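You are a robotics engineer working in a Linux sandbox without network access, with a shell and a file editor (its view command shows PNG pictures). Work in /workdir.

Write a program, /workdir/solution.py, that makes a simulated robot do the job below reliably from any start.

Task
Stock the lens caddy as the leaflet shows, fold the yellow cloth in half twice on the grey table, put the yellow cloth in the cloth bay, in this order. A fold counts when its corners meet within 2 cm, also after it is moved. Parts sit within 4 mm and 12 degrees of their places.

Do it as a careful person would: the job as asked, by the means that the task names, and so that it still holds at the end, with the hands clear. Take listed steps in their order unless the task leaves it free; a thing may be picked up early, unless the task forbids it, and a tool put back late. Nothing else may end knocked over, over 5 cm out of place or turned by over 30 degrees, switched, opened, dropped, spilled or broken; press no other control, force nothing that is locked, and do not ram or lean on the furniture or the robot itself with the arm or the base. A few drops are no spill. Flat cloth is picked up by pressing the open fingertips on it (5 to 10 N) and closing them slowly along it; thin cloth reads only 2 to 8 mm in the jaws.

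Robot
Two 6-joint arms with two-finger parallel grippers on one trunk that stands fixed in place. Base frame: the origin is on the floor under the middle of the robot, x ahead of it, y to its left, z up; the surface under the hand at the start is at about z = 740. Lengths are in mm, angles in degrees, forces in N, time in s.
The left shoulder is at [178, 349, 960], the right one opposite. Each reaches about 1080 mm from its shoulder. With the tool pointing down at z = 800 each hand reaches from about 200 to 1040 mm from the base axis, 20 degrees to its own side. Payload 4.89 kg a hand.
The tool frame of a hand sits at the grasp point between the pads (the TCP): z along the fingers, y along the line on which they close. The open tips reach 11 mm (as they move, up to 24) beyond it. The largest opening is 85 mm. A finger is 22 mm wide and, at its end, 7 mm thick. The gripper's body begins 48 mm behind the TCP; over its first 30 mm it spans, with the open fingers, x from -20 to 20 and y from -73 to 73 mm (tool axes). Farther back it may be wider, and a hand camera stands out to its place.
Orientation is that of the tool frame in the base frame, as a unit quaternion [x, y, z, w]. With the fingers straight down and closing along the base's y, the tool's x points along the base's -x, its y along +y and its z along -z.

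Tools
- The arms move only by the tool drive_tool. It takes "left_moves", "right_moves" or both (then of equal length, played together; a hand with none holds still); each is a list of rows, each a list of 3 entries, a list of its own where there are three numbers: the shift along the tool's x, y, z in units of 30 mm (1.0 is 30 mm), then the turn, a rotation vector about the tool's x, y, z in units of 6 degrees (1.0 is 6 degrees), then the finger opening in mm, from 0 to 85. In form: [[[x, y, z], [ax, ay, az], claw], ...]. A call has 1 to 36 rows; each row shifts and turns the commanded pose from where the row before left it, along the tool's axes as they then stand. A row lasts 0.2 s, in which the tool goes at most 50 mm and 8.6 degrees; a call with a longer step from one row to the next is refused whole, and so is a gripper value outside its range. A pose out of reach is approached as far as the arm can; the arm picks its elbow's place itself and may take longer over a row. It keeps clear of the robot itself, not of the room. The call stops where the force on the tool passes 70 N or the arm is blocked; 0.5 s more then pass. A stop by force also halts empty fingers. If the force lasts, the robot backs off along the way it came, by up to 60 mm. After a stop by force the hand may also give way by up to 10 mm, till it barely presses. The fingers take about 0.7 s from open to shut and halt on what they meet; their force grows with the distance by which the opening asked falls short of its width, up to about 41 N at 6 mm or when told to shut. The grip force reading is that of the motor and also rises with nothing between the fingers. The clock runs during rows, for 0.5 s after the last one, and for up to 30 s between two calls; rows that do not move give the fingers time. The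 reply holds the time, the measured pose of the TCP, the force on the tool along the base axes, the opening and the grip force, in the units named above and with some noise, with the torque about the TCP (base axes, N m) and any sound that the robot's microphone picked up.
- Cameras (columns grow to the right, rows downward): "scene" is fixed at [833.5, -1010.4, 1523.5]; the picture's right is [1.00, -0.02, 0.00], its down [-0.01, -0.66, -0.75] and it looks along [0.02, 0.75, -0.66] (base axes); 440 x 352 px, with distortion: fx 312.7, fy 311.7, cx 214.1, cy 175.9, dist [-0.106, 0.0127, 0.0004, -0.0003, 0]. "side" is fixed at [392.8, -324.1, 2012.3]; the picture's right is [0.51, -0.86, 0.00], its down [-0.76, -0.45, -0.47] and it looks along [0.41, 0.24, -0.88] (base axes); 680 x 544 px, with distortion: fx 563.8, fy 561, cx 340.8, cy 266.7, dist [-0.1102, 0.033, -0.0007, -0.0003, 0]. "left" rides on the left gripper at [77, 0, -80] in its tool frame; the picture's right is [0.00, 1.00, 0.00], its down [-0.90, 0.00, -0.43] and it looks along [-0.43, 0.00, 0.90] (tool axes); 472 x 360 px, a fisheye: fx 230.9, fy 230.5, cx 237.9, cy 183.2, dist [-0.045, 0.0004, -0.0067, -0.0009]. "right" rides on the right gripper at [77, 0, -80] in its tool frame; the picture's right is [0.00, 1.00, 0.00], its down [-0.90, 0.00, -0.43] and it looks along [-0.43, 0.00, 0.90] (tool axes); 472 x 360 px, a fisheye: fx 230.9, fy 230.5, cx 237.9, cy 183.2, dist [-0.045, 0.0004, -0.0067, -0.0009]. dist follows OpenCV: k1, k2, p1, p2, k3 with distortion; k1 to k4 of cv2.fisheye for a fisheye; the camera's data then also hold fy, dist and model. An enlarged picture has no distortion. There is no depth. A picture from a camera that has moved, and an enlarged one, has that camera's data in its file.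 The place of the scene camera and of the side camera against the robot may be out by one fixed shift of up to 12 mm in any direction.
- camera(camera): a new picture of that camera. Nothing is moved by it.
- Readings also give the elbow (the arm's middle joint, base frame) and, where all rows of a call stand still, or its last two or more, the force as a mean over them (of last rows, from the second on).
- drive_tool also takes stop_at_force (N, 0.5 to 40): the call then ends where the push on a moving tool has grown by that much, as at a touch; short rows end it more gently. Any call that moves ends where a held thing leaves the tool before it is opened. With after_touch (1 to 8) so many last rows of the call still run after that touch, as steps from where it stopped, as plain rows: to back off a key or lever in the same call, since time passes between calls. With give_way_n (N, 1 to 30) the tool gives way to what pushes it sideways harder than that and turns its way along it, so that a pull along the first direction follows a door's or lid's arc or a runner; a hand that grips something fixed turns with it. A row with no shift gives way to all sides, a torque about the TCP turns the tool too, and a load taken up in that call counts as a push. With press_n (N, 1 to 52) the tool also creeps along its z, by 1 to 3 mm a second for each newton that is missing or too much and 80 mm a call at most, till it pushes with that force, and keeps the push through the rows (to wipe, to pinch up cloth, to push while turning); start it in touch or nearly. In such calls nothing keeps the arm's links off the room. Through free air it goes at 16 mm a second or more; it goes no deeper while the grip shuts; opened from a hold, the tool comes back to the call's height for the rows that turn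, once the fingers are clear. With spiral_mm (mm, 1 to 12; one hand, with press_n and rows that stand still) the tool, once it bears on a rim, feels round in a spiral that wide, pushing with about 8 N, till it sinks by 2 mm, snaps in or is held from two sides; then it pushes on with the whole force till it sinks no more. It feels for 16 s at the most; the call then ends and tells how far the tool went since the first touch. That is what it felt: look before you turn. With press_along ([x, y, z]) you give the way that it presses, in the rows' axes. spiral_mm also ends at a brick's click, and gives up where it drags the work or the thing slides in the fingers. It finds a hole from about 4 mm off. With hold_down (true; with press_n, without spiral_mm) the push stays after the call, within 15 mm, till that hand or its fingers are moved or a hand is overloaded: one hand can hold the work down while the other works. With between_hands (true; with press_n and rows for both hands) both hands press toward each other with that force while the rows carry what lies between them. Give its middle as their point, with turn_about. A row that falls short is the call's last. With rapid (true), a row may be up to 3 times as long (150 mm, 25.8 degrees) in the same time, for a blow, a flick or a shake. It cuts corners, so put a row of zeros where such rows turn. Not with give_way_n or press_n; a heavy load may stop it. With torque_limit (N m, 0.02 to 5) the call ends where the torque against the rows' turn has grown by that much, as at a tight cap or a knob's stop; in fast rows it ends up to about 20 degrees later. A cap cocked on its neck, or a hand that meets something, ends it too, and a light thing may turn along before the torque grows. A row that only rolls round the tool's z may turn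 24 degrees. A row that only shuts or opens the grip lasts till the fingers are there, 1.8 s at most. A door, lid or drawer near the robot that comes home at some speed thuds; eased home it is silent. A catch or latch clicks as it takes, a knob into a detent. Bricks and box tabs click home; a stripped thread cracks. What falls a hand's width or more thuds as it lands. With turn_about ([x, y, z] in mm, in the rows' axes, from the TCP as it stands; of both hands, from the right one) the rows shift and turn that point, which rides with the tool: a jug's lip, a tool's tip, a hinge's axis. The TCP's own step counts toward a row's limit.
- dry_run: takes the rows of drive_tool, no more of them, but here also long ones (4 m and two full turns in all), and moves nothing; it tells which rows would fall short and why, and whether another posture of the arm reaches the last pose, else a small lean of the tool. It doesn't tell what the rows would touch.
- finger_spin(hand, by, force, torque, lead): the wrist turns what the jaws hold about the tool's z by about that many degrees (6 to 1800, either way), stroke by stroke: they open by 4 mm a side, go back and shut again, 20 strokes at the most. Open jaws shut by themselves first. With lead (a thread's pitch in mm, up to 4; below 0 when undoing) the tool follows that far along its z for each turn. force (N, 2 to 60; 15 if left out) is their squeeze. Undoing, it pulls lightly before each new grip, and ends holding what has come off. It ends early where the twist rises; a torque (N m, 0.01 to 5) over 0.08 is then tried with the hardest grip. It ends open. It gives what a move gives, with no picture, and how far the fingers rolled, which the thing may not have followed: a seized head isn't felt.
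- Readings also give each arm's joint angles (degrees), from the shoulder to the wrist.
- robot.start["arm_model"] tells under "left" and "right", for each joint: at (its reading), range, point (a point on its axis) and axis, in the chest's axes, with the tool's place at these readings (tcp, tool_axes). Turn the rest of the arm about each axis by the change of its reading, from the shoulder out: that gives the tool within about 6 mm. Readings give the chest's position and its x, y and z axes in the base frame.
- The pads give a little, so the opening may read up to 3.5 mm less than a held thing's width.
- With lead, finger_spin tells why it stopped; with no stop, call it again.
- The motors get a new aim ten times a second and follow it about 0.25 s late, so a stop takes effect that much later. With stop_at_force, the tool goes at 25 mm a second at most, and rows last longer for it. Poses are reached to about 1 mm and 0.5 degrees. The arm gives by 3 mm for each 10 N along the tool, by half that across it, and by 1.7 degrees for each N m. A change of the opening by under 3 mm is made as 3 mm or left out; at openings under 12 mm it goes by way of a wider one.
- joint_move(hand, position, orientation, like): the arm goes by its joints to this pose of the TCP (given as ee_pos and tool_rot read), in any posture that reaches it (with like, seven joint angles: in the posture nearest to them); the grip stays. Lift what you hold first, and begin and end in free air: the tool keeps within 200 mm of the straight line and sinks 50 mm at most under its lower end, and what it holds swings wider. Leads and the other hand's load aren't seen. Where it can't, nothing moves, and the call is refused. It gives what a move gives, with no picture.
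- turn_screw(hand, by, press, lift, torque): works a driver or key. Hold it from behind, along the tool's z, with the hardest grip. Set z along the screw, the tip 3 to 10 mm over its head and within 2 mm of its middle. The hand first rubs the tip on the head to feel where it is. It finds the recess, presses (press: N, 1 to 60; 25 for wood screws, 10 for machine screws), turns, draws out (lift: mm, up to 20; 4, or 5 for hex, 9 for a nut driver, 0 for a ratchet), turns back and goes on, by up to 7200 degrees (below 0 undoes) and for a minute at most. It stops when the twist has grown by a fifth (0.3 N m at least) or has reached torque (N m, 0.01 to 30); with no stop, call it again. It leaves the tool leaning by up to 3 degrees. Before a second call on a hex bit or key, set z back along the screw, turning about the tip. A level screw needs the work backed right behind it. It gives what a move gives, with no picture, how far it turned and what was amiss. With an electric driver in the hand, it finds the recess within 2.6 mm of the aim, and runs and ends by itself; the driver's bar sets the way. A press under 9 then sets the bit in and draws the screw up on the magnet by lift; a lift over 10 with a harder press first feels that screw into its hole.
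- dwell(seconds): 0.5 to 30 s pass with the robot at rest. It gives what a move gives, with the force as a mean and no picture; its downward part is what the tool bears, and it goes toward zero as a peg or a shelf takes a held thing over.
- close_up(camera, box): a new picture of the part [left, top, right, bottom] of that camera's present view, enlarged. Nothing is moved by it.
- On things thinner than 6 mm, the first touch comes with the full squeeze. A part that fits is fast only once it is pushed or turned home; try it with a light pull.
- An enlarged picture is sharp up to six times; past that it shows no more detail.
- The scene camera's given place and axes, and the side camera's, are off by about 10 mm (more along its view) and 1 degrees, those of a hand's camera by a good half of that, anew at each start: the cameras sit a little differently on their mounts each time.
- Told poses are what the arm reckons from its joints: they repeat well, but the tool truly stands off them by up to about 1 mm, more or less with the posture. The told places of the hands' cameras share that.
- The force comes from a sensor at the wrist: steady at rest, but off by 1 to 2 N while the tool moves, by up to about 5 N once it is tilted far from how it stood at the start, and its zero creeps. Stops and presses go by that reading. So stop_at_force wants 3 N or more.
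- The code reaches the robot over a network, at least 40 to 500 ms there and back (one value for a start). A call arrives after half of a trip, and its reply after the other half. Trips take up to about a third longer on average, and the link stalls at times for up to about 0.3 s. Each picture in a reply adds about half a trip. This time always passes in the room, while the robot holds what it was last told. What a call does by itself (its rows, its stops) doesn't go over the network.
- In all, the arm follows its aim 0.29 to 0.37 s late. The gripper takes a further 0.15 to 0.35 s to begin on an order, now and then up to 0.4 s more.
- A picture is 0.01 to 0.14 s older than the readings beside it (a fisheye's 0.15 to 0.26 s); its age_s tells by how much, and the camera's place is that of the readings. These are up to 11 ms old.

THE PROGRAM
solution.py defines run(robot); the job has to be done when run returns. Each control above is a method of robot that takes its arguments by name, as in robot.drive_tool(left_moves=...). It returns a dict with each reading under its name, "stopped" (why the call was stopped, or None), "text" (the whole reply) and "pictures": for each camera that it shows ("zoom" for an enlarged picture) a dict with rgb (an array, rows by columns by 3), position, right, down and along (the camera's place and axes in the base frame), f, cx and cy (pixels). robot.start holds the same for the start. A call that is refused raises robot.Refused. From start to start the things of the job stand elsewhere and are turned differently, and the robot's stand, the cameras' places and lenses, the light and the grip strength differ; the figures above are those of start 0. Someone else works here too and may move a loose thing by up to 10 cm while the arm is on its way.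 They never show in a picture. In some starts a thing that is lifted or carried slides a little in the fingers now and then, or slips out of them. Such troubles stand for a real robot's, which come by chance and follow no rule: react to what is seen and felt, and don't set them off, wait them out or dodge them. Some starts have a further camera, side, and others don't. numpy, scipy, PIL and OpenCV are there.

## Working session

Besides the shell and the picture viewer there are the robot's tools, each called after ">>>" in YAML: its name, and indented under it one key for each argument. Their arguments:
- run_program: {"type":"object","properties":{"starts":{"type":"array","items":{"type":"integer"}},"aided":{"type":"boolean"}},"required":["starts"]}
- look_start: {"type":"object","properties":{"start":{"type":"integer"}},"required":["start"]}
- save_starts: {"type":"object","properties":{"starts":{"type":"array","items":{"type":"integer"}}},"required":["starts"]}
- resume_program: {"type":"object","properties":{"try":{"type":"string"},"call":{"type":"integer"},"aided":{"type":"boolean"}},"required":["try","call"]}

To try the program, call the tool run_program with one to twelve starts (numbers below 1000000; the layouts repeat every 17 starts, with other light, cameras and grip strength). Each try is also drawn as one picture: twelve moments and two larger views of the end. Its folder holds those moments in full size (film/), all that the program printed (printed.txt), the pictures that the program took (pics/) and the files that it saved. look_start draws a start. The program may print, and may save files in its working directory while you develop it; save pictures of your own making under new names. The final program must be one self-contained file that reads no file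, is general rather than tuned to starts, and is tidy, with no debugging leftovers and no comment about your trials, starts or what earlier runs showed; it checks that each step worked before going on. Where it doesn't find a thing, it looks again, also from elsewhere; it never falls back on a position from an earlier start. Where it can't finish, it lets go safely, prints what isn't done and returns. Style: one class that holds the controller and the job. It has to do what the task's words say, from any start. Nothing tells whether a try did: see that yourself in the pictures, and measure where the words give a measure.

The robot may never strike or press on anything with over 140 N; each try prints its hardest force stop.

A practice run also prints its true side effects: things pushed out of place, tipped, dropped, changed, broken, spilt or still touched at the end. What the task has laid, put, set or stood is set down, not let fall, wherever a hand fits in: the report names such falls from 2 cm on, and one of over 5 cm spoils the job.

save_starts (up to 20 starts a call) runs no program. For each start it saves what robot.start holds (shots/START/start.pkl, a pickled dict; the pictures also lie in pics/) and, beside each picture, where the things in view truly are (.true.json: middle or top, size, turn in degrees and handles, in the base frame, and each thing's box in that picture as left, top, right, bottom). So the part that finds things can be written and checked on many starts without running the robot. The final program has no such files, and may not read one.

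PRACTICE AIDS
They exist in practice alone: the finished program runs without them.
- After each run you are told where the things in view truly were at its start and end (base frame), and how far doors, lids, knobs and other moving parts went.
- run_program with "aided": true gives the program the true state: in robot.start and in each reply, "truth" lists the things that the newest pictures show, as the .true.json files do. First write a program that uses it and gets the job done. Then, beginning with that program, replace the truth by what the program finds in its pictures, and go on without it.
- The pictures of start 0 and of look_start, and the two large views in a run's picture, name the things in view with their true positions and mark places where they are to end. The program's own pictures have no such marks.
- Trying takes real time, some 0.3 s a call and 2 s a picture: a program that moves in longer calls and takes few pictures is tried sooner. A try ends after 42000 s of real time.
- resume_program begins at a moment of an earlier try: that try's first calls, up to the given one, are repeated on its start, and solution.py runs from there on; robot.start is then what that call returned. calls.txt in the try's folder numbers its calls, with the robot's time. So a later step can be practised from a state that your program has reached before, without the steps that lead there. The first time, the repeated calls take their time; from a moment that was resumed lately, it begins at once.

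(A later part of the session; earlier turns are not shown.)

View /tmp/m_scene0.png

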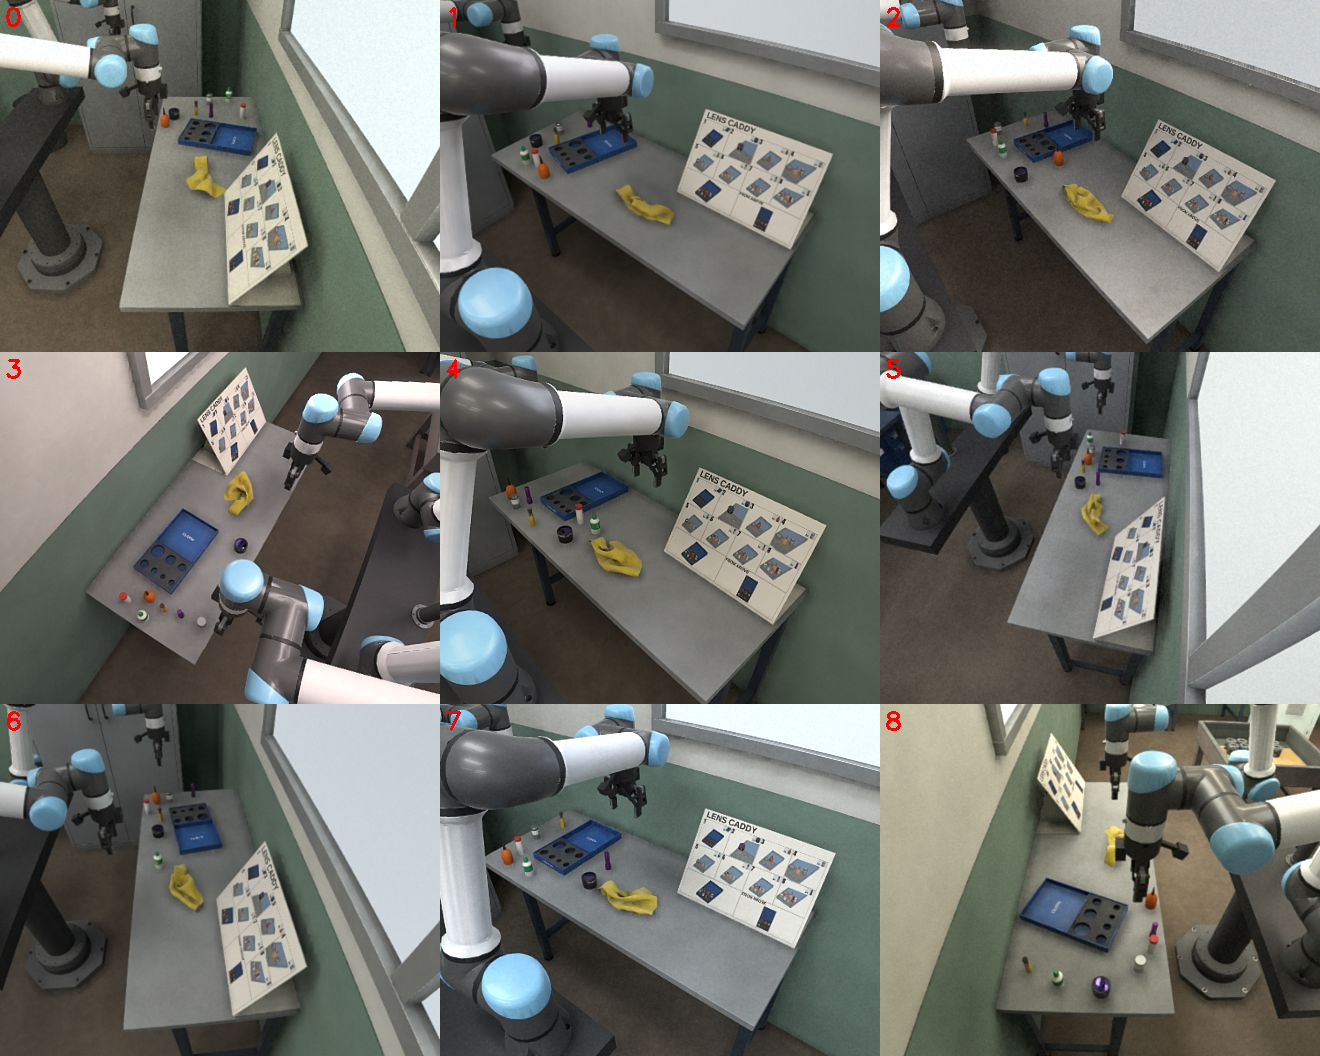

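View /tmp/m_right0.png

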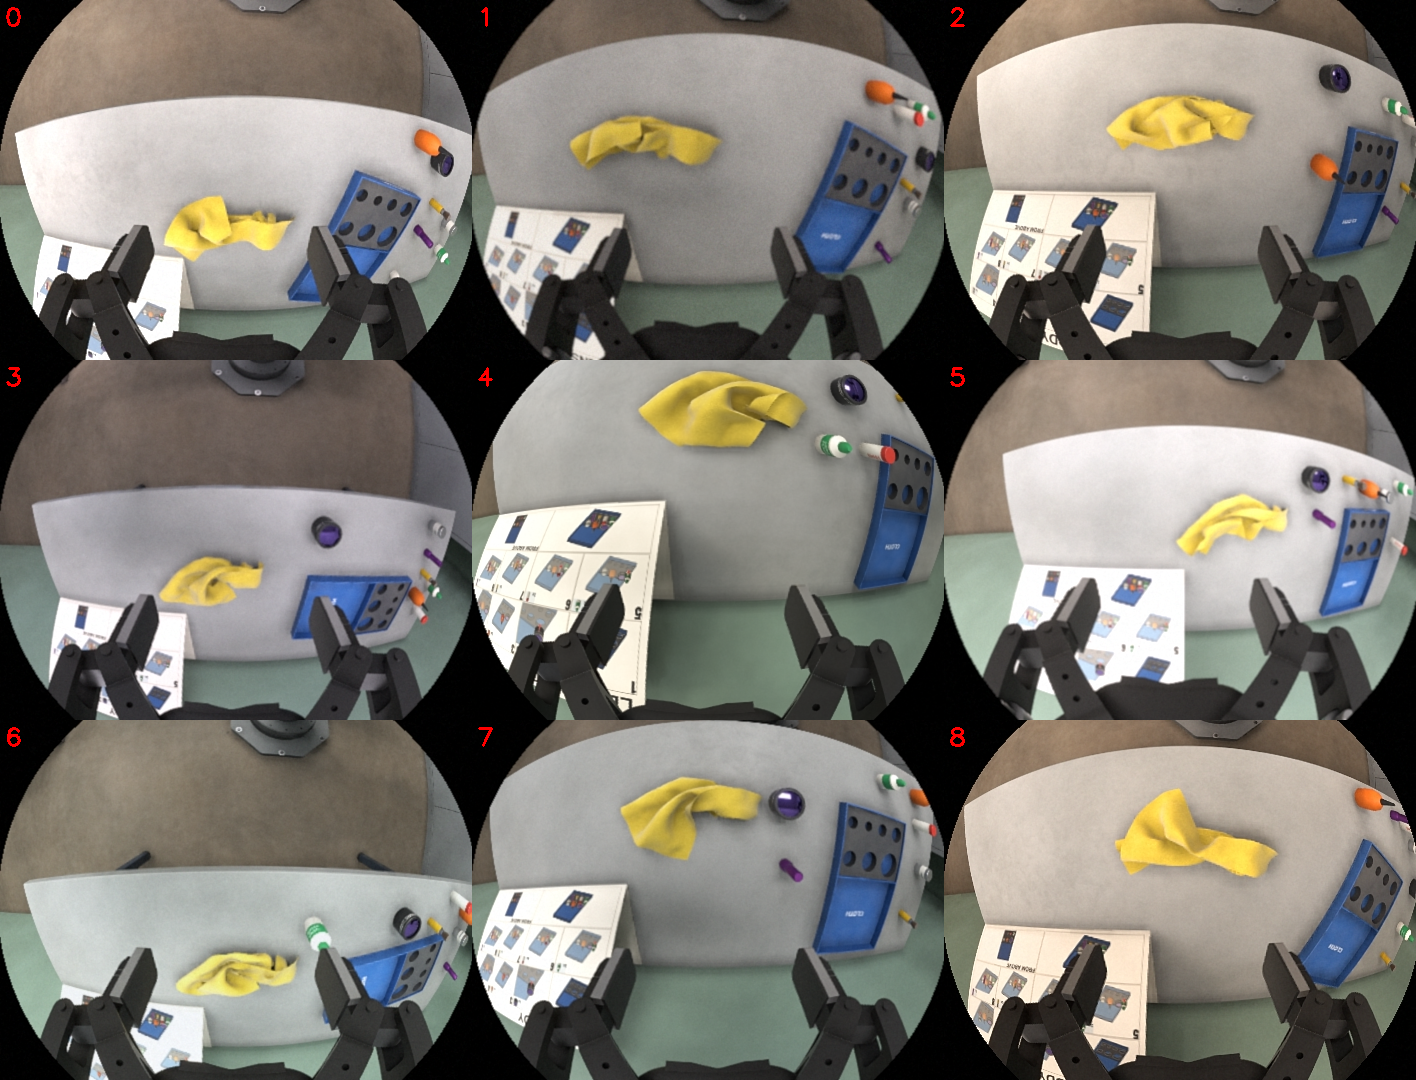

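View /tmp/m_side0.png

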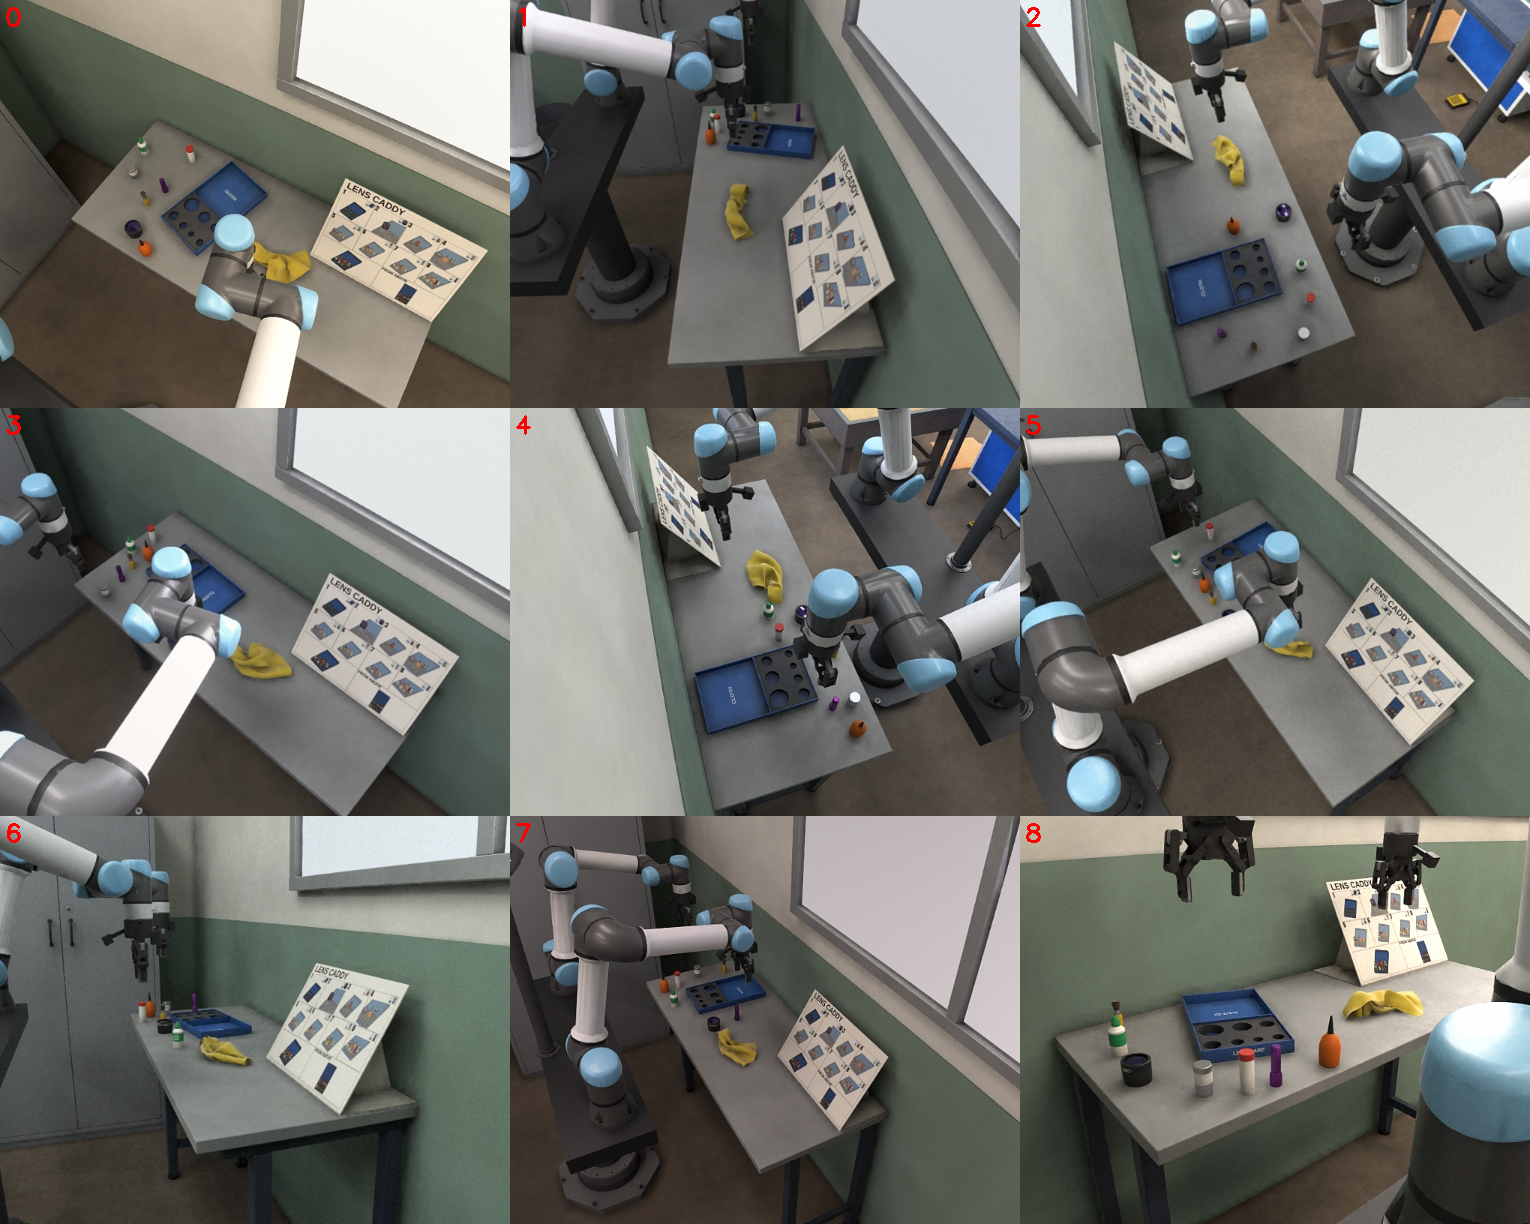

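```bash
cd /workdir; cat > base.py <<'EOF'
import numpy as np, cv2, time, pickle
from scipy.spatial.transform import Rotation as Rot

def down(yaw=0.0, pitch=0.0):
    """tool down; yaw about base z; pitch>0 tilts fingers toward the side opposite to the camera"""
    return Rot.from_euler('z', yaw, degrees=True) * Rot.from_quat([0,1,0,0]) * Rot.from_euler('y', -pitch, degrees=True)

class Base:
    def __init__(s, robot):
        s.r = robot; s.last = robot.start
        s.open = {h: 85.0 for h in ('left','right')}
    def pose(s, h):
        return np.array(s.last[h+'_ee_pos'], float), Rot.from_quat(s.last[h+'_tool_rot'])
    def rows(s, h, way, step=45., turn=8., n=None):
        p, R = s.pose(h); out = []
        for (q, Q, g) in way:
            q = np.array(q, float); rv = (R.inv()*Q).as_rotvec()
            k = n or max(1, int(np.ceil(max(np.linalg.norm(q-p)/step, np.degrees(np.linalg.norm(rv))/turn))))
            for i in range(k):
                d = R.inv().apply((q-p)/(k-i))
                out.append([(d/30).tolist(), (np.degrees(rv)/k/6).tolist(), float(g)])
                p = p + R.apply(d); R = R*Rot.from_rotvec(rv/k)
        return out
    def go(s, h, p, R=None, g=None, step=45., turn=8., **kw):
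        if R is None: R = s.pose(h)[1]
        if g is None: g = s.open[h]
        s.open[h] = g
        rows = s.rows(h, [(p,R,g)], step, turn)
        while rows:
            s.last = s.r.drive_tool(**{h+'_moves': rows[:36]}, **kw); rows = rows[36:]
            if s.last['stopped']: print('STOP', s.last['stopped']); break
        return s.last
    def show(s, h, tag=''):
        l = s.last
        print(tag, 't', l['time_s'], l[h+'_ee_pos'], l[h+'_tool_rot'], 'F', l[h+'_force'], 'w', l[h+'_gripper_width'], l[h+'_grip_force'], l[h+'_joint angles'], l['stopped'], list(l['pictures']))
EOF
cat > ex.py <<'EOF'
def run(robot):
    b = Base(robot)
    print([k for k in robot.start])
    print(robot.start.get('truth'))
    t0=time.time()
    r = b.go('right', [700,-475,950], down(0,30)); b.show('right'); print(r['text']); print(r.keys(), time.time()-t0)
    r = robot.camera(camera='right'); print(r['text'], r.keys(), time.time()-t0)
    r = robot.close_up(camera='right', box=[100,20,370,260]); print(r['text'], time.time()-t0)
    print({k:(v if k!='rgb' else v.shape) for k,v in r['pictures']['zoom'].items()})
    for box in ([100,20,240,140],[230,20,370,140],[100,130,240,250],[230,130,370,250]):
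        r = robot.close_up(camera='right', box=box)
    r = robot.camera(camera='scene')
    b.go('left', [705,203,900], down(0)); b.show('left')
    r = robot.camera(camera='left')
    r = robot.close_up(camera='left', box=[130,0,340,200])
    print(time.time()-t0)
EOF
cat base.py ex.py > solution.py
```

```text
(no output)
```

>>> run_program:
  starts: [4]
  aided: true

```text
start 4: the program ran to its end; ended at 10 s after 11 calls; force stops 0; side effects: none; picture: runs/002_start4/film.png
truly, at the start (base frame, mm): lens caddy middle [705.0, 203.0, 754.0], turned -89.0 degrees; spare lens middle [494.0, 17.0, 761.0], turned -1.0 degrees; air blower middle [477.0, 405.0, 789.0], turned 8.0 degrees; wipes tin middle [457.0, 327.0, 768.0], turned 104.0 degrees; lens fluid bottle middle [596.0, -21.0, 780.0], turned 26.0 degrees; swab tube middle [589.0, 65.0, 778.0], turned 51.0 degrees; lens brush middle [448.0, 172.0, 778.0], turned -138.0 degrees; inspection torch middle [513.0, 321.0, 777.0], turned -152.0 degrees; yellow cloth middle [551.0, -170.0, 754.0], its own corners [[542.0, -52.0, 743.0], [558.0, -146.0, 741.0], [599.0, -256.0, 741.0], [588.0, -156.0, 741.0]], 30% lying open; grey table top [649.0, -105.0, 740.0], turned -90.0 degrees; cloth bay top [774.0, 203.0, 744.0], turned -89.0 degrees; leaflet middle [793.0, -475.0, 873.0], turned -90.0 degrees
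truly, at the end (base frame, mm): lens caddy middle [705.0, 203.0, 754.0], turned -89.0 degrees; spare lens middle [494.0, 17.0, 761.0], turned -1.0 degrees; air blower middle [477.0, 405.0, 789.0], turned 8.0 degrees; wipes tin middle [457.0, 327.0, 768.0], turned 104.0 degrees; lens fluid bottle middle [596.0, -21.0, 780.0], turned 26.0 degrees; swab tube middle [589.0, 65.0, 778.0], turned 51.0 degrees; lens brush middle [448.0, 172.0, 778.0], turned -138.0 degrees; inspection torch middle [513.0, 321.0, 777.0], turned -152.0 degrees; yellow cloth middle [551.0, -170.0, 754.0], its own corners [[542.0, -52.0, 743.0], [558.0, -146.0, 741.0], [599.0, -256.0, 741.0], [588.0, -156.0, 741.0]], 30% lying open; grey table top [649.0, -105.0, 740.0], turned -90.0 degrees; cloth bay top [774.0, 203.0, 744.0], turned -89.0 degrees; leaflet middle [793.0, -475.0, 873.0], turned -90.0 degrees
 'corners': [[542.0, -52.0, 743.0], [552.0, -300.0, 752.0], [592.0, -271.0, 742.0], [571.0, -71.0, 744.0]], 'top_z': 787.0, 'own_corners': [[542.0, -52.0, 743.0], [558.0, -146.0, 741.0], [599.0, -256.0, 741.0], [588.0, -156.0, 741.0]], 'lies_open': 0.3}, {'name': 'grey table', 'top': [649.0, -105.0, 740.0], 'size': [1170.0, 484.0], 'yaw': -90.0}, {'name': 'cloth bay', 'top': [774.0, 203.0, 744.0], 'size': [174.0, 170.0], 'yaw': -89.0}, {'name': 'leaflet', 'centre': [793.0, -475.0, 873.0], 'size': [420.0, 193.0, 265.0], 'yaw': -90.0, 'tilt': 0, 'foot_top_z': [740.0, 1005.0]}]
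 t 2.3 [700.0, -474.6, 949.9] [0.0, 0.966, 0.002, 0.258] F [2.4, 0.9, 1.1] w 85.2 0.0 [-20.9, 16.3, 0.0, 114.4, 158.9, 79.6, -18.3] None []
time_s: 2.3
left_ee_pos: [577.9, 277.3, 999.2]
left_tool_rot: [-0.001, 1.0, -0.002, 0.001]
left_force: [0.0, 0.2, 0.0]
left_moment: [-0.02, 0.01, 0.0]
left_gripper_width: 85.2
left_grip_force: 0.1
left_joint angles: [0.9, 7.2, 0.0, 103.8, 111.2, 89.8, 1.0]
left_elbow: [113.1, 412.0, 1382.0]
right_ee_pos: [700.0, -474.6, 949.9]
right_tool_rot: [0.0, 0.966, 0.002, 0.258]
right_force: [2.4, 0.9, 1.1]
right_moment: [-0.11, 0.39, -0.07]
right_gripper_width: 85.2
right_grip_force: 0.0
right_joint angles: [-20.9, 16.3, 0.0, 114.4, 158.9, 79.6, -18.3]
right_elbow: [173.9, -456.0, 1368.2]
right joints allow a turn about the tool's z of: [190.0, -150.0]
chest position: [0.0, -0.1, 960.0]
chest axes: [[1.0, -0.0001, 0.0], [0.0001, 1.0, 0.0001], [0.0, -0.0001, 1.0]]
dict_keys(['stopped', 'text', 'time_s', 'left_ee_pos', 'left_tool_rot', 'left_force', 'left_moment', 'left_gripper_width', 'left_grip_force', 'left_joint angles', 'left_elbow', 'right_ee_pos', 'right_tool_rot', 'right_force', 'right_moment', 'right_gripper_width', 'right_grip_force', 'right_joint angles', 'right_elbow', "right joints allow a turn about the tool's z of", 'chest position', 'chest axes', 'truth', 'pictures']) 3.4986743927001953
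taken dict_keys(['stopped', 'text', 'taken', 'truth', 'pictures']) 5.254529237747192
1.11 times; it has an f, cx and cy of its own 6.953388214111328
{'position': array([ 593.8, -474.4,  981.1]), 'right': array([1.2e-03, 1.0e+00, 9.0e-04]), 'down': array([ 0.5671, -0.0014,  0.8237]), 'along': array([ 8.237e-01, -5.000e-04, -5.671e-01]), 'f': 257.1, 'cx': 243.7, 'cy': 327.6, 'age_s': 0.187, 'rgb': (472, 472, 3)}
 t 8.9 [704.8, 203.1, 899.7] [-0.001, 1.0, -0.001, 0.0] F [-0.4, 0.1, 0.7] w 85.2 0.0 [7.2, 31.1, 0.0, 86.6, 117.7, 89.9, 7.3] None []
22.13733172416687
```

```bash
cd /workdir; ls -R runs; cat runs/002_start4/calls.txt | cut -c1-300; cat runs/002_start4/pics/*zoom*.json
```

```text
runs:
002_start4

runs/002_start4:
calls.txt
film
film.png
pics
printed.txt
solution.py

runs/002_start4/film:
00_0s.png
01_0s.png
02_5s.png
03_5s.png
04_5s.png
05_5s.png
06_7s.png
07_7s.png
08_7s.png
09_7s.png
10_10s.png
11_10s.png

runs/002_start4/pics:
000_left.json
000_left.png
000_right.json
000_right.png
000_scene.json
000_scene.png
000_side.json
000_side.png
002_right.json
002_right.png
003_zoom.json
003_zoom.png
004_zoom.json
004_zoom.png
005_zoom.json
005_zoom.png
006_zoom.json
006_zoom.png
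008_zoom.json
008_zoom.png
009_scene.json
009_scene.png
011_left.json
011_left.png
012_zoom.json
012_zoom.png
1 2.3 s drive_tool
2 2.8 s camera
3 3.5 s close_up
4 4.2 s close_up
5 4.8 s close_up
6 5.4 s close_up
7 6.0 s close_up
8 6.6 s camera
9 8.9 s drive_tool
10 9.3 s camera
11 9.9 s close_up
{"position": [593.8, -474.4, 981.1], "right": [0.0012, 1.0, 0.0009], "down": [0.5671, -0.0014, 0.8237], "along": [0.8237, -0.0005, -0.5671], "f": 257.1, "cx": 243.7, "cy": 327.6, "age_s": 0.187}{"position": [593.8, -474.4, 981.1], "right": [0.0012, 1.0, 0.0009], "down": [0.5671, -0.0015, 0.8237], "along": [0.8237, -0.0004, -0.5671], "f": 491.9, "cx": 466.2, "cy": 558.9, "age_s": 0.18}{"position": [593.8, -474.4, 981.1], "right": [0.0012, 1.0, 0.0009], "down": [0.5671, -0.0015, 0.8237], "along": [0.8237, -0.0004, -0.5671], "f": 507.5, "cx": 21.5, "cy": 562.7, "age_s": 0.186}{"position": [593.8, -474.4, 981.1], "right": [0.0012, 1.0, 0.0009], "down": [0.5671, -0.0015, 0.8237], "along": [0.8237, -0.0004, -0.5671], "f": 642.8, "cx": 465.7, "cy": 211.4, "age_s": 0.188}{"position": [593.8, -474.4, 981.1], "right": [0.0012, 1.0, 0.0009], "down": [0.5671, -0.0015, 0.8237], "along": [0.8237, -0.0004, -0.5671], "f": 655.7, "cx": 23.2, "cy": 211.4, "age_s": 0.201}{"position": [628.0, 204.7, 979.7], "right": [-0.0016, 1.0, -0.0035], "down": [0.9018, 0.003, 0.4323], "along": [0.4323, -0.0023, -0.9018], "f": 331.9, "cx": 244.5, "cy": 430.7, "age_s": 0.182}
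```

```bash
cd /workdir/runs/002_start4/pics; python3 -c "
import cv2,numpy as np
ims=[cv2.resize(cv2.imread(f),(600,600),interpolation=cv2.INTER_CUBIC) for f in ['003_zoom.png','004_zoom.png','005_zoom.png','006_zoom.png','008_zoom.png','012_zoom.png']]
cv2.imwrite('/tmp/a.png',np.vstack([np.hstack(ims[:3]),np.hstack(ims[3:])]))"
```

```text
(no output)
```

View /tmp/a.png

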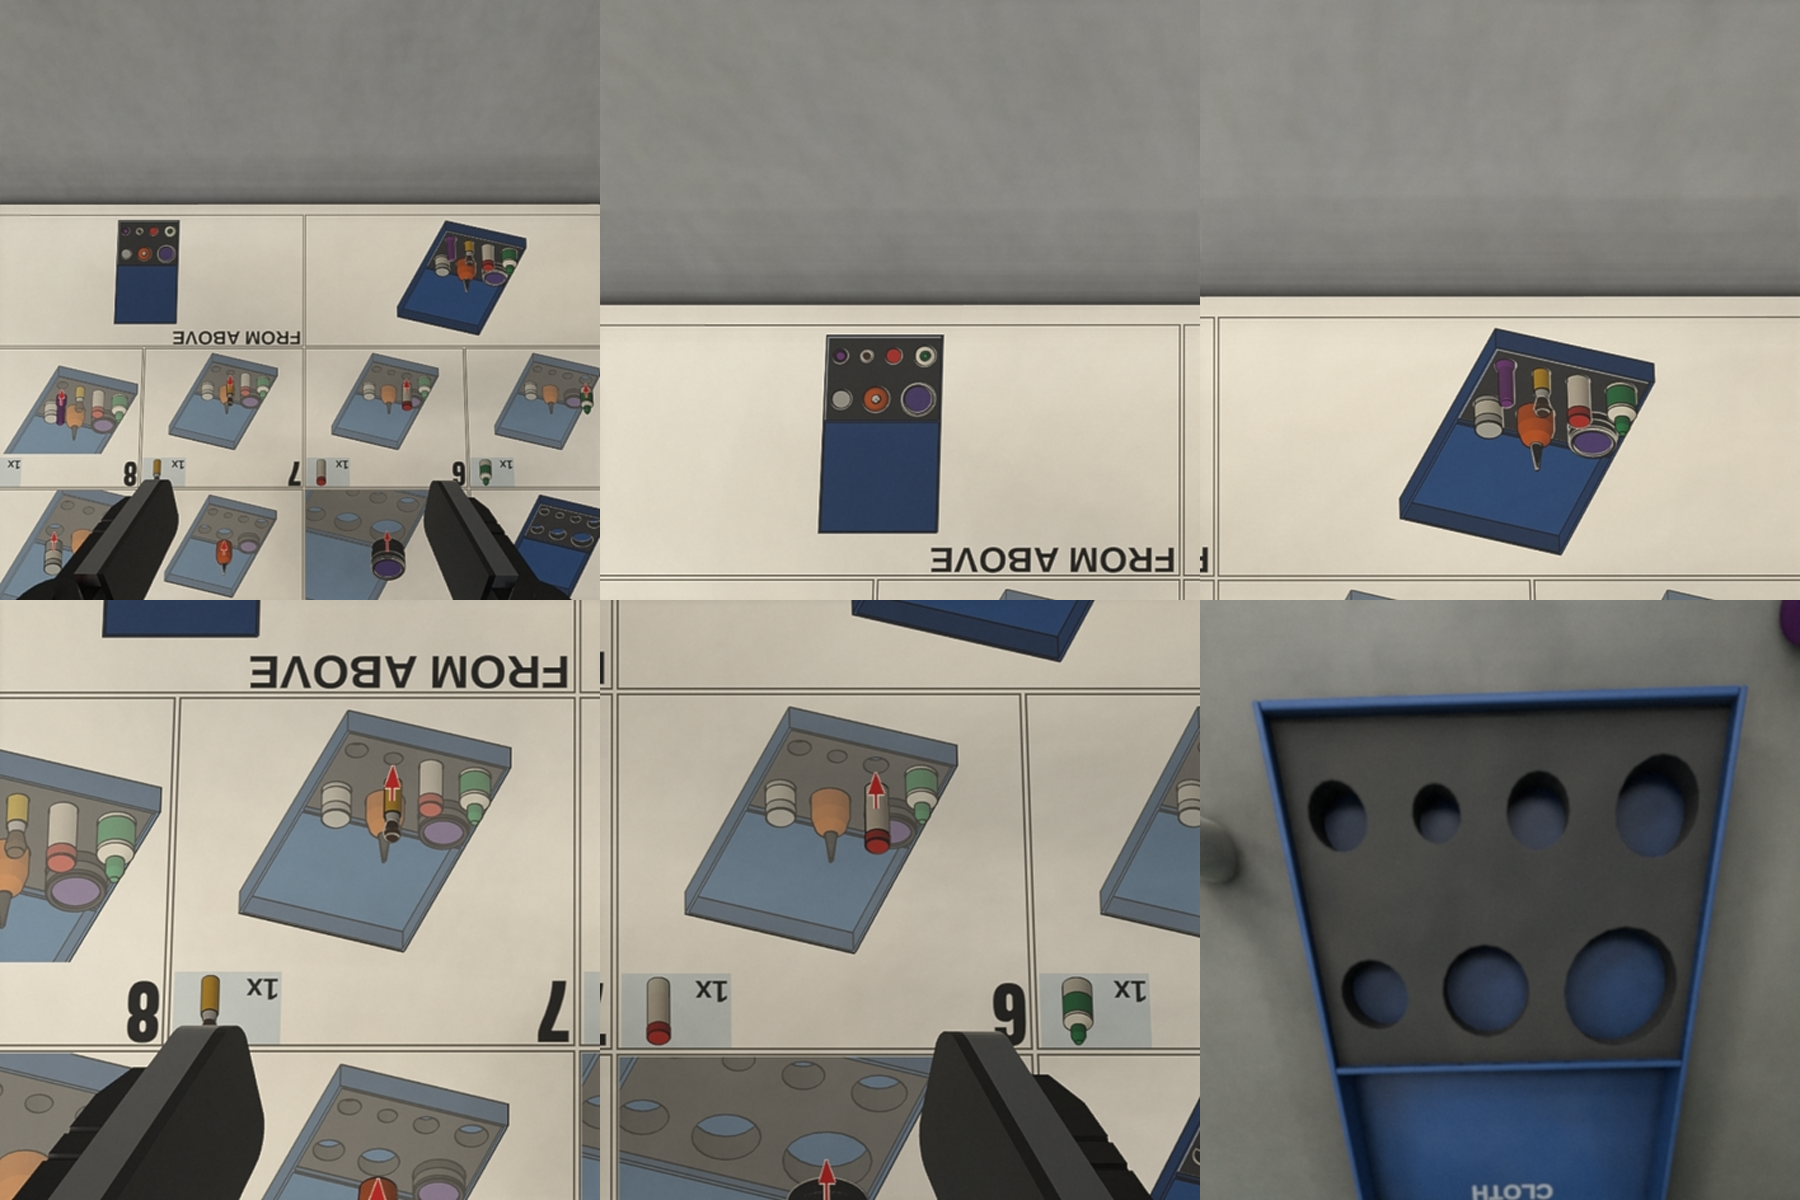

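```bash
cd /workdir; cat >> base.py <<'EOF'
    def cloth(s, r=None):
        for t in (r or s.last).get('truth', []):
            if t['name']=='yellow cloth': return t
    def drive(s, h, rows, **kw):
        s.last = s.r.drive_tool(**{h+'_moves': rows}, **kw); s.open[h]=rows[-1][2]
        return s.last
    def still(s, g, n=1): return [[[0,0,0],[0,0,0],float(g)]]*n
EOF
cat > ex.py <<'EOF'
def run(robot):
    b = Base(robot); h='right'
    c = b.cloth(); print(c)
    oc = np.array(c['own_corners']); ce=np.array(c['centre'])
    t0=time.time()
    b.go(h, [ce[0]+40,ce[1],880], down(0,-20)); b.show(h)
    r = robot.close_up(camera=h, box=[100,40,370,260])
    d = (oc[2]-oc[0])[:2]; d/=np.linalg.norm(d)
    yaw = np.degrees(np.arctan2(d[1],d[0]))+90
    p = oc[0][:2]+d*15
    b.go(h, [*p,800], down(yaw), 40); b.show(h)
    r = robot.close_up(camera=h, box=[160,90,320,250])
    b.go(h, [*p,770], down(yaw), 40); b.show(h)
    b.go(h, [*p,750], down(yaw), 40, step=3, stop_at_force=4); b.show(h)
    b.drive(h, b.still(40,4), press_n=7); b.show(h); print(b.last['text'][-300:])
    r = robot.camera(camera=h)
    b.drive(h, [b.still(g)[0] for g in (35,30,25,20,15,10,5,0,0,0)], press_n=7); b.show(h); print(b.cloth(), time.time()-t0)
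    r = robot.camera(camera=h)
    b.go(h, [*p,850], step=20); b.show(h); print(b.cloth(), time.time()-t0)
    r = robot.camera(camera=h)
    b.go(h, [p[0],-150,1180], step=30); b.show(h); print(b.cloth(), time.time()-t0)
    b.last=robot.dwell(seconds=2); b.show(h); print(b.cloth(), time.time()-t0)
    r = robot.camera(camera='scene'); print(b.cloth(r))
    b.go('left', [p[0],150,1000], down(-90,60)); b.show('left')
    r = robot.camera(camera='left'); print(b.cloth(r), time.time()-t0)
EOF
cat base.py ex.py > solution.py
```

```text
(no output)
```

>>> run_program:
  starts: [1]
  aided: true

```text
start 1: the program ran to its end; ended at 31 s after 17 calls; force stops 0; side effects: none; picture: runs/003_start1/film.png
truly, at the start (base frame, mm): lens caddy middle [747.0, 116.0, 754.0], turned -105.0 degrees; spare lens middle [621.0, 337.0, 761.0], turned -152.0 degrees; air blower middle [508.0, 126.0, 789.0], turned -51.0 degrees; wipes tin middle [744.0, 332.0, 768.0], turned -39.0 degrees; lens fluid bottle middle [516.0, 258.0, 780.0], turned 106.0 degrees; swab tube middle [533.0, 204.0, 778.0], turned -127.0 degrees; lens brush middle [687.0, 280.0, 778.0], turned 57.0 degrees; inspection torch middle [868.0, 274.0, 777.0], turned -145.0 degrees; yellow cloth middle [609.0, -263.0, 754.0], its own corners [[617.0, -139.0, 742.0], [644.0, -228.0, 741.0], [660.0, -372.0, 741.0], [596.0, -252.0, 778.0]], 21% lying open; grey table top [699.0, -155.0, 740.0], turned -90.0 degrees; cloth bay top [813.0, 98.0, 744.0], turned -105.0 degrees
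truly, at the end (base frame, mm): lens caddy middle [747.0, 116.0, 754.0], turned -105.0 degrees; spare lens middle [621.0, 337.0, 761.0], turned -152.0 degrees; air blower middle [508.0, 126.0, 789.0], turned -51.0 degrees; wipes tin middle [744.0, 332.0, 768.0], turned -39.0 degrees; lens fluid bottle middle [516.0, 258.0, 780.0], turned 106.0 degrees; swab tube middle [533.0, 204.0, 778.0], turned -127.0 degrees; lens brush middle [687.0, 280.0, 778.0], turned 57.0 degrees; inspection torch middle [868.0, 274.0, 777.0], turned -145.0 degrees; yellow cloth middle [608.0, -249.0, 750.0], its own corners [[616.0, -115.0, 741.0], [654.0, -216.0, 741.0], [657.0, -363.0, 741.0], [580.0, -237.0, 777.0]], 23% lying open; grey table top [699.0, -155.0, 740.0], turned -90.0 degrees; cloth bay top [813.0, 98.0, 744.0], turned -105.0 degrees
8.0, 750.0], 'corners': [[618.0, -119.0, 743.0], [602.0, -379.0, 751.0], [657.0, -363.0, 741.0], [651.0, -139.0, 741.0]], 'top_z': 782.0, 'own_corners': [[618.0, -119.0, 743.0], [654.0, -216.0, 741.0], [657.0, -363.0, 741.0], [580.0, -237.0, 778.0]], 'lies_open': 0.22} 73.08924221992493
 t 20.5 [619.5, -154.3, 847.6] [-0.09, 0.996, 0.0, 0.002] F [-0.3, 0.2, 0.2] w 0.0 33.7 [12.9, 27.9, 0.0, 101.0, 129.1, 90.0, 2.6] None []
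{'name': 'yellow cloth', 'centre': [608.0, -249.0, 750.0], 'corners': [[616.0, -115.0, 741.0], [602.0, -379.0, 750.0], [657.0, -363.0, 741.0], [649.0, -136.0, 743.0]], 'top_z': 780.0, 'own_corners': [[616.0, -115.0, 741.0], [654.0, -216.0, 741.0], [657.0, -363.0, 741.0], [580.0, -237.0, 777.0]], 'lies_open': 0.23} 84.47288537025452
 t 23.9 [618.9, -150.3, 1179.9] [-0.09, 0.996, 0.0, 0.001] F [0.0, 0.2, -0.6] w 0.0 33.6 [13.3, 16.0, 0.0, 66.3, 82.4, 90.0, 3.0] None []
{'name': 'yellow cloth', 'centre': [608.0, -249.0, 750.0], 'corners': [[616.0, -115.0, 741.0], [602.0, -379.0, 750.0], [657.0, -363.0, 741.0], [649.0, -136.0, 743.0]], 'top_z': 780.0, 'own_corners': [[616.0, -115.0, 741.0], [654.0, -216.0, 741.0], [657.0, -363.0, 741.0], [580.0, -237.0, 777.0]], 'lies_open': 0.23} 90.577969789505
 t 26.6 [618.9, -150.4, 1179.9] [-0.09, 0.996, 0.0, 0.001] F [0.3, 0.7, -0.5] w 0.0 33.5 [13.3, 16.0, 0.0, 66.2, 82.3, 90.0, 3.0] None []
{'name': 'yellow cloth', 'centre': [608.0, -249.0, 750.0], 'corners': [[616.0, -115.0, 741.0], [602.0, -379.0, 750.0], [657.0, -363.0, 741.0], [649.0, -136.0, 743.0]], 'top_z': 780.0, 'own_corners': [[616.0, -115.0, 741.0], [654.0, -216.0, 741.0], [657.0, -363.0, 741.0], [580.0, -237.0, 777.0]], 'lies_open': 0.23} 94.64526891708374
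{'name': 'yellow cloth', 'centre': [608.0, -249.0, 750.0], 'corners': [[616.0, -115.0, 741.0], [602.0, -379.0, 750.0], [657.0, -363.0, 741.0], [649.0, -136.0, 743.0]], 'top_z': 780.0, 'own_corners': [[616.0, -115.0, 741.0], [654.0, -216.0, 741.0], [657.0, -363.0, 741.0], [580.0, -237.0, 777.0]], 'lies_open': 0.23}
 t 30.5 [619.6, 150.4, 1000.1] [0.613, 0.613, -0.352, 0.353] F [-1.3, 2.2, -1.0] w 85.3 0.0 [-7.6, 17.2, 0.0, 107.3, 111.7, 31.0, -104.9] None []
{'name': 'yellow cloth', 'centre': [608.0, -249.0, 750.0], 'corners': [[616.0, -115.0, 741.0], [602.0, -379.0, 750.0], [657.0, -363.0, 741.0], [649.0, -136.0, 743.0]], 'top_z': 780.0, 'own_corners': [[616.0, -115.0, 741.0], [654.0, -216.0, 741.0], [657.0, -363.0, 741.0], [580.0, -237.0, 777.0]], 'lies_open': 0.23} 102.67341780662537
```

```bash
cd /workdir; cat > mont.py <<'EOF'
import sys,glob,cv2,numpy as np,os
def mont(files,out='/tmp/a.png',cols=3,w=560):
    ims=[]
    for f in files:
        im=cv2.imread(f); s=w/max(im.shape[:2]); im=cv2.resize(im,None,fx=s,fy=s,interpolation=cv2.INTER_CUBIC if s>1 else cv2.INTER_AREA)
        cv2.putText(im,os.path.basename(f)[:-4],(4,14),0,0.5,(0,0,255),1); ims.append(im)
    H=max(i.shape[0] for i in ims)
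    ims=[cv2.copyMakeBorder(i,0,H-i.shape[0],0,w-i.shape[1],0) for i in ims]
    while len(ims)%cols: ims.append(ims[0]*0)
    cv2.imwrite(out,np.vstack([np.hstack(ims[i:i+cols]) for i in range(0,len(ims),cols)]))
if __name__=='__main__':
    mont(sys.argv[3:],cols=int(sys.argv[1]),w=int(sys.argv[2]))
EOF
cd runs/003_start1; cut -c1-250 printed.txt | head -14; python3 ../../mont.py 3 520 $(ls pics/*.png | grep -v 000_ | head -6)
```

```text
{'name': 'yellow cloth', 'centre': [609.0, -263.0, 754.0], 'corners': [[617.0, -139.0, 742.0], [603.0, -393.0, 745.0], [660.0, -372.0, 741.0], [644.0, -160.0, 746.0]], 'top_z': 779.0, 'own_corners': [[617.0, -139.0, 742.0], [644.0, -228.0, 741.0], [6
 t 1.5 [648.7, -263.2, 880.3] [-0.001, 0.985, 0.001, -0.174] F [0.0, 0.1, 0.9] w 85.3 0.1 [1.9, 33.0, 0.0, 83.5, 96.5, 89.2, 1.6] None []
 t 4.1 [619.9, -154.3, 799.5] [-0.09, 0.996, -0.001, -0.001] F [0.5, -0.2, 0.6] w 40.0 0.0 [12.9, 32.5, 0.0, 102.5, 134.9, 90.1, 2.6] None []
 t 5.3 [620.6, -154.1, 770.0] [-0.09, 0.996, -0.001, -0.001] F [0.3, -0.2, 0.8] w 40.0 0.1 [13.0, 35.5, 0.0, 103.0, 138.4, 90.1, 2.6] None []
STOP stopped in row 4 (right hand): the force on the tool changed by as much as was asked; the commanded pose now lies on the row's line, as far along as the tool got
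 t 6.8 [620.5, -153.5, 765.3] [-0.09, 0.996, -0.003, 0.0] F [0.4, -0.6, 1.9] w 40.3 0.0 [13.1, 36.0, 0.0, 103.1, 139.1, 90.4, 2.8] stopped in row 4 (right hand): the force on the tool changed by as much as was asked; the commanded pose now lies on th
 t 8.4 [620.6, -153.4, 764.9] [-0.09, 0.996, -0.002, 0.002] F [-0.3, -1.1, 5.9] w 40.3 1.1 [13.0, 36.0, 0.0, 103.3, 139.5, 90.2, 2.7] None []
: 40.3
right_grip_force: 1.1
right_joint angles: [13.0, 36.0, 0.0, 103.3, 139.5, 90.2, 2.7]
right_elbow: [302.0, -357.1, 1304.0]
right joints allow a turn about the tool's z of: [170.0, -170.0]
chest position: [-0.2, -0.0, 960.0]
chest axes: [[1.0, 0.0, 0.0001], [0.0, 1.0, 0.0], [-0.0001, 0.0, 1.0]]
```

View /tmp/a.png

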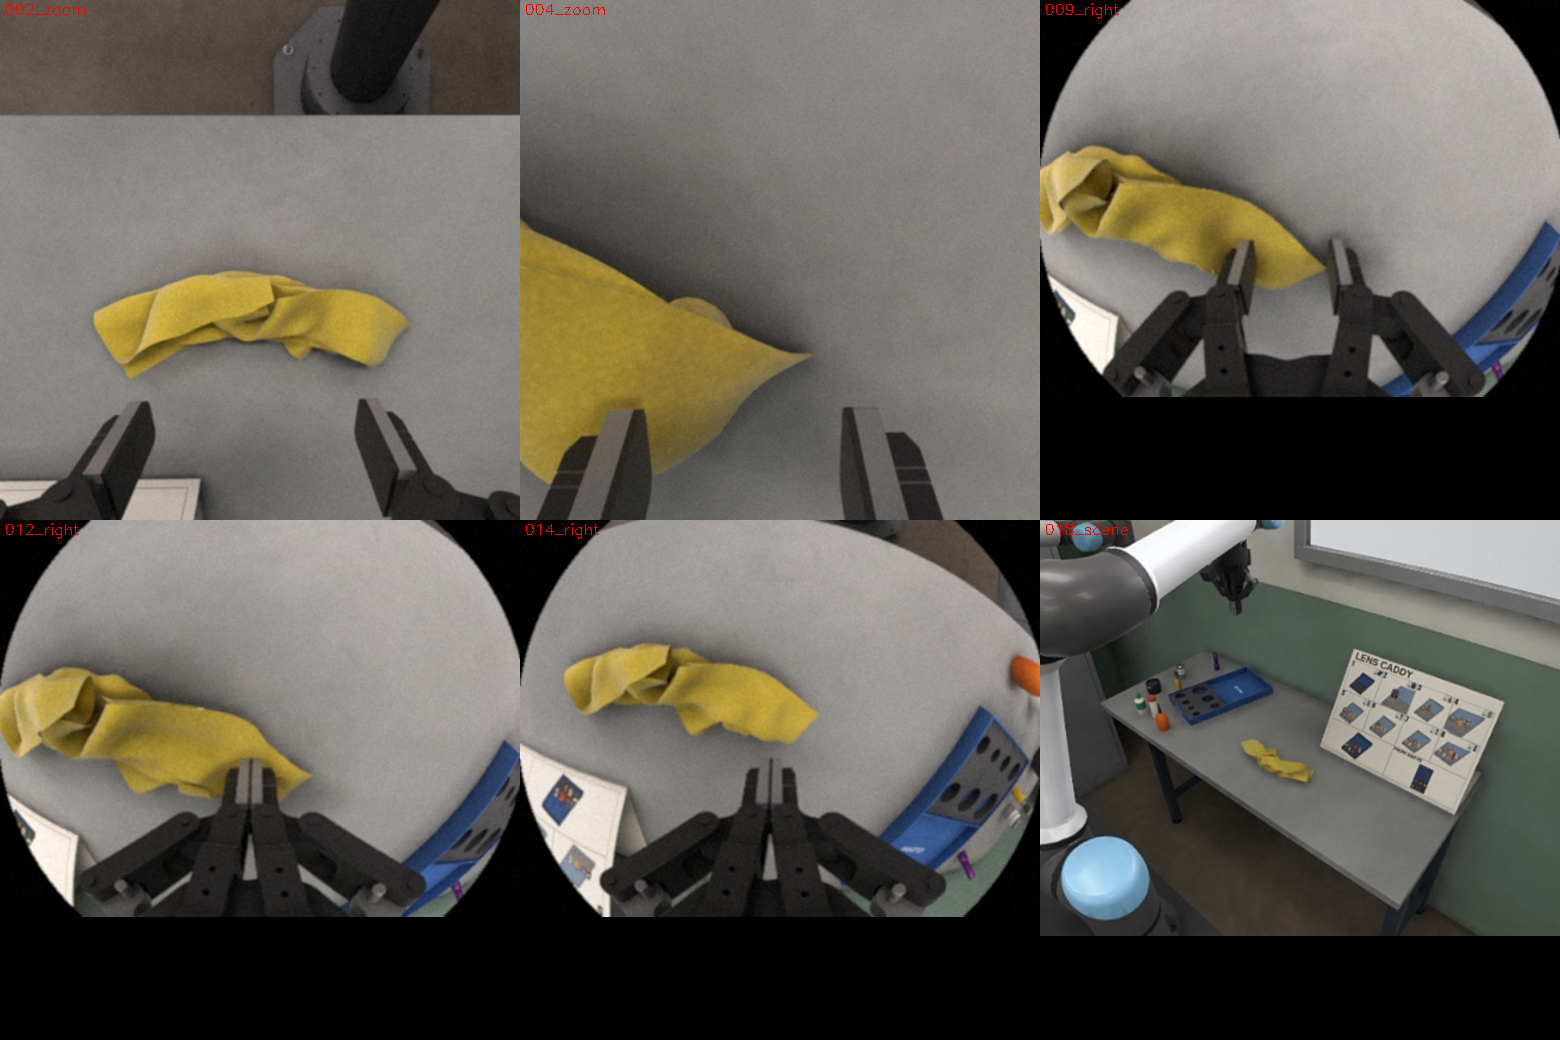

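```bash
cd /workdir; cat >> base.py <<'EOF'
    def cl(s, tag='', r=None):
        c = s.cloth(r)
        print(tag, 'cloth', None if c is None else (np.array(c['own_corners']).astype(int).tolist(), c['top_z'], c['lies_open']))
        return None if c is None else np.array(c['own_corners'])
    def pinch(s, h, p, yaw, g=40, f=7, dg=5):
        s.go(h, [*p[:2],800], down(yaw), g)
        s.go(h, [*p[:2],772], down(yaw), g, step=15)
        s.drive(h, s.still(g,3), press_n=f); s.show(h,'pressed')
        s.drive(h, [s.still(x)[0] for x in list(np.arange(g-dg,0,-dg))+[0,0,0]], press_n=f); s.show(h,'shut')
EOF
cat > ex.py <<'EOF'
def run(robot):
    b = Base(robot); h='right'
    c = b.cloth(); print(c)
    oc = np.array(c['own_corners']); ce=np.array(c['centre'])
    t0=time.time()
    d = (oc[2]-oc[0])[:2]; d/=np.linalg.norm(d)
    yaw = np.degrees(np.arctan2(d[1],d[0]))
    p = oc[0][:2]+d*28
    b.go(h, [*p,900], down(yaw), 35)
    b.pinch(h,p,yaw,35); b.cl()
    r = robot.camera(camera=h)
    b.go(h, [*p,850], step=20); b.show(h); b.cl()
    b.go(h, [p[0],p[1]-50,1180], step=30); b.show(h); b.cl()
    b.last=robot.dwell(seconds=2); b.show(h); b.cl()
    b.go('left', [p[0],p[1]+250,1000], down(-90,60)); b.show('left')
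    r = robot.camera(camera='left'); b.cl('',r)
    r = robot.camera(camera='scene')
    print(time.time()-t0)
EOF
cat base.py ex.py > solution.py
```

```text
(no output)
```

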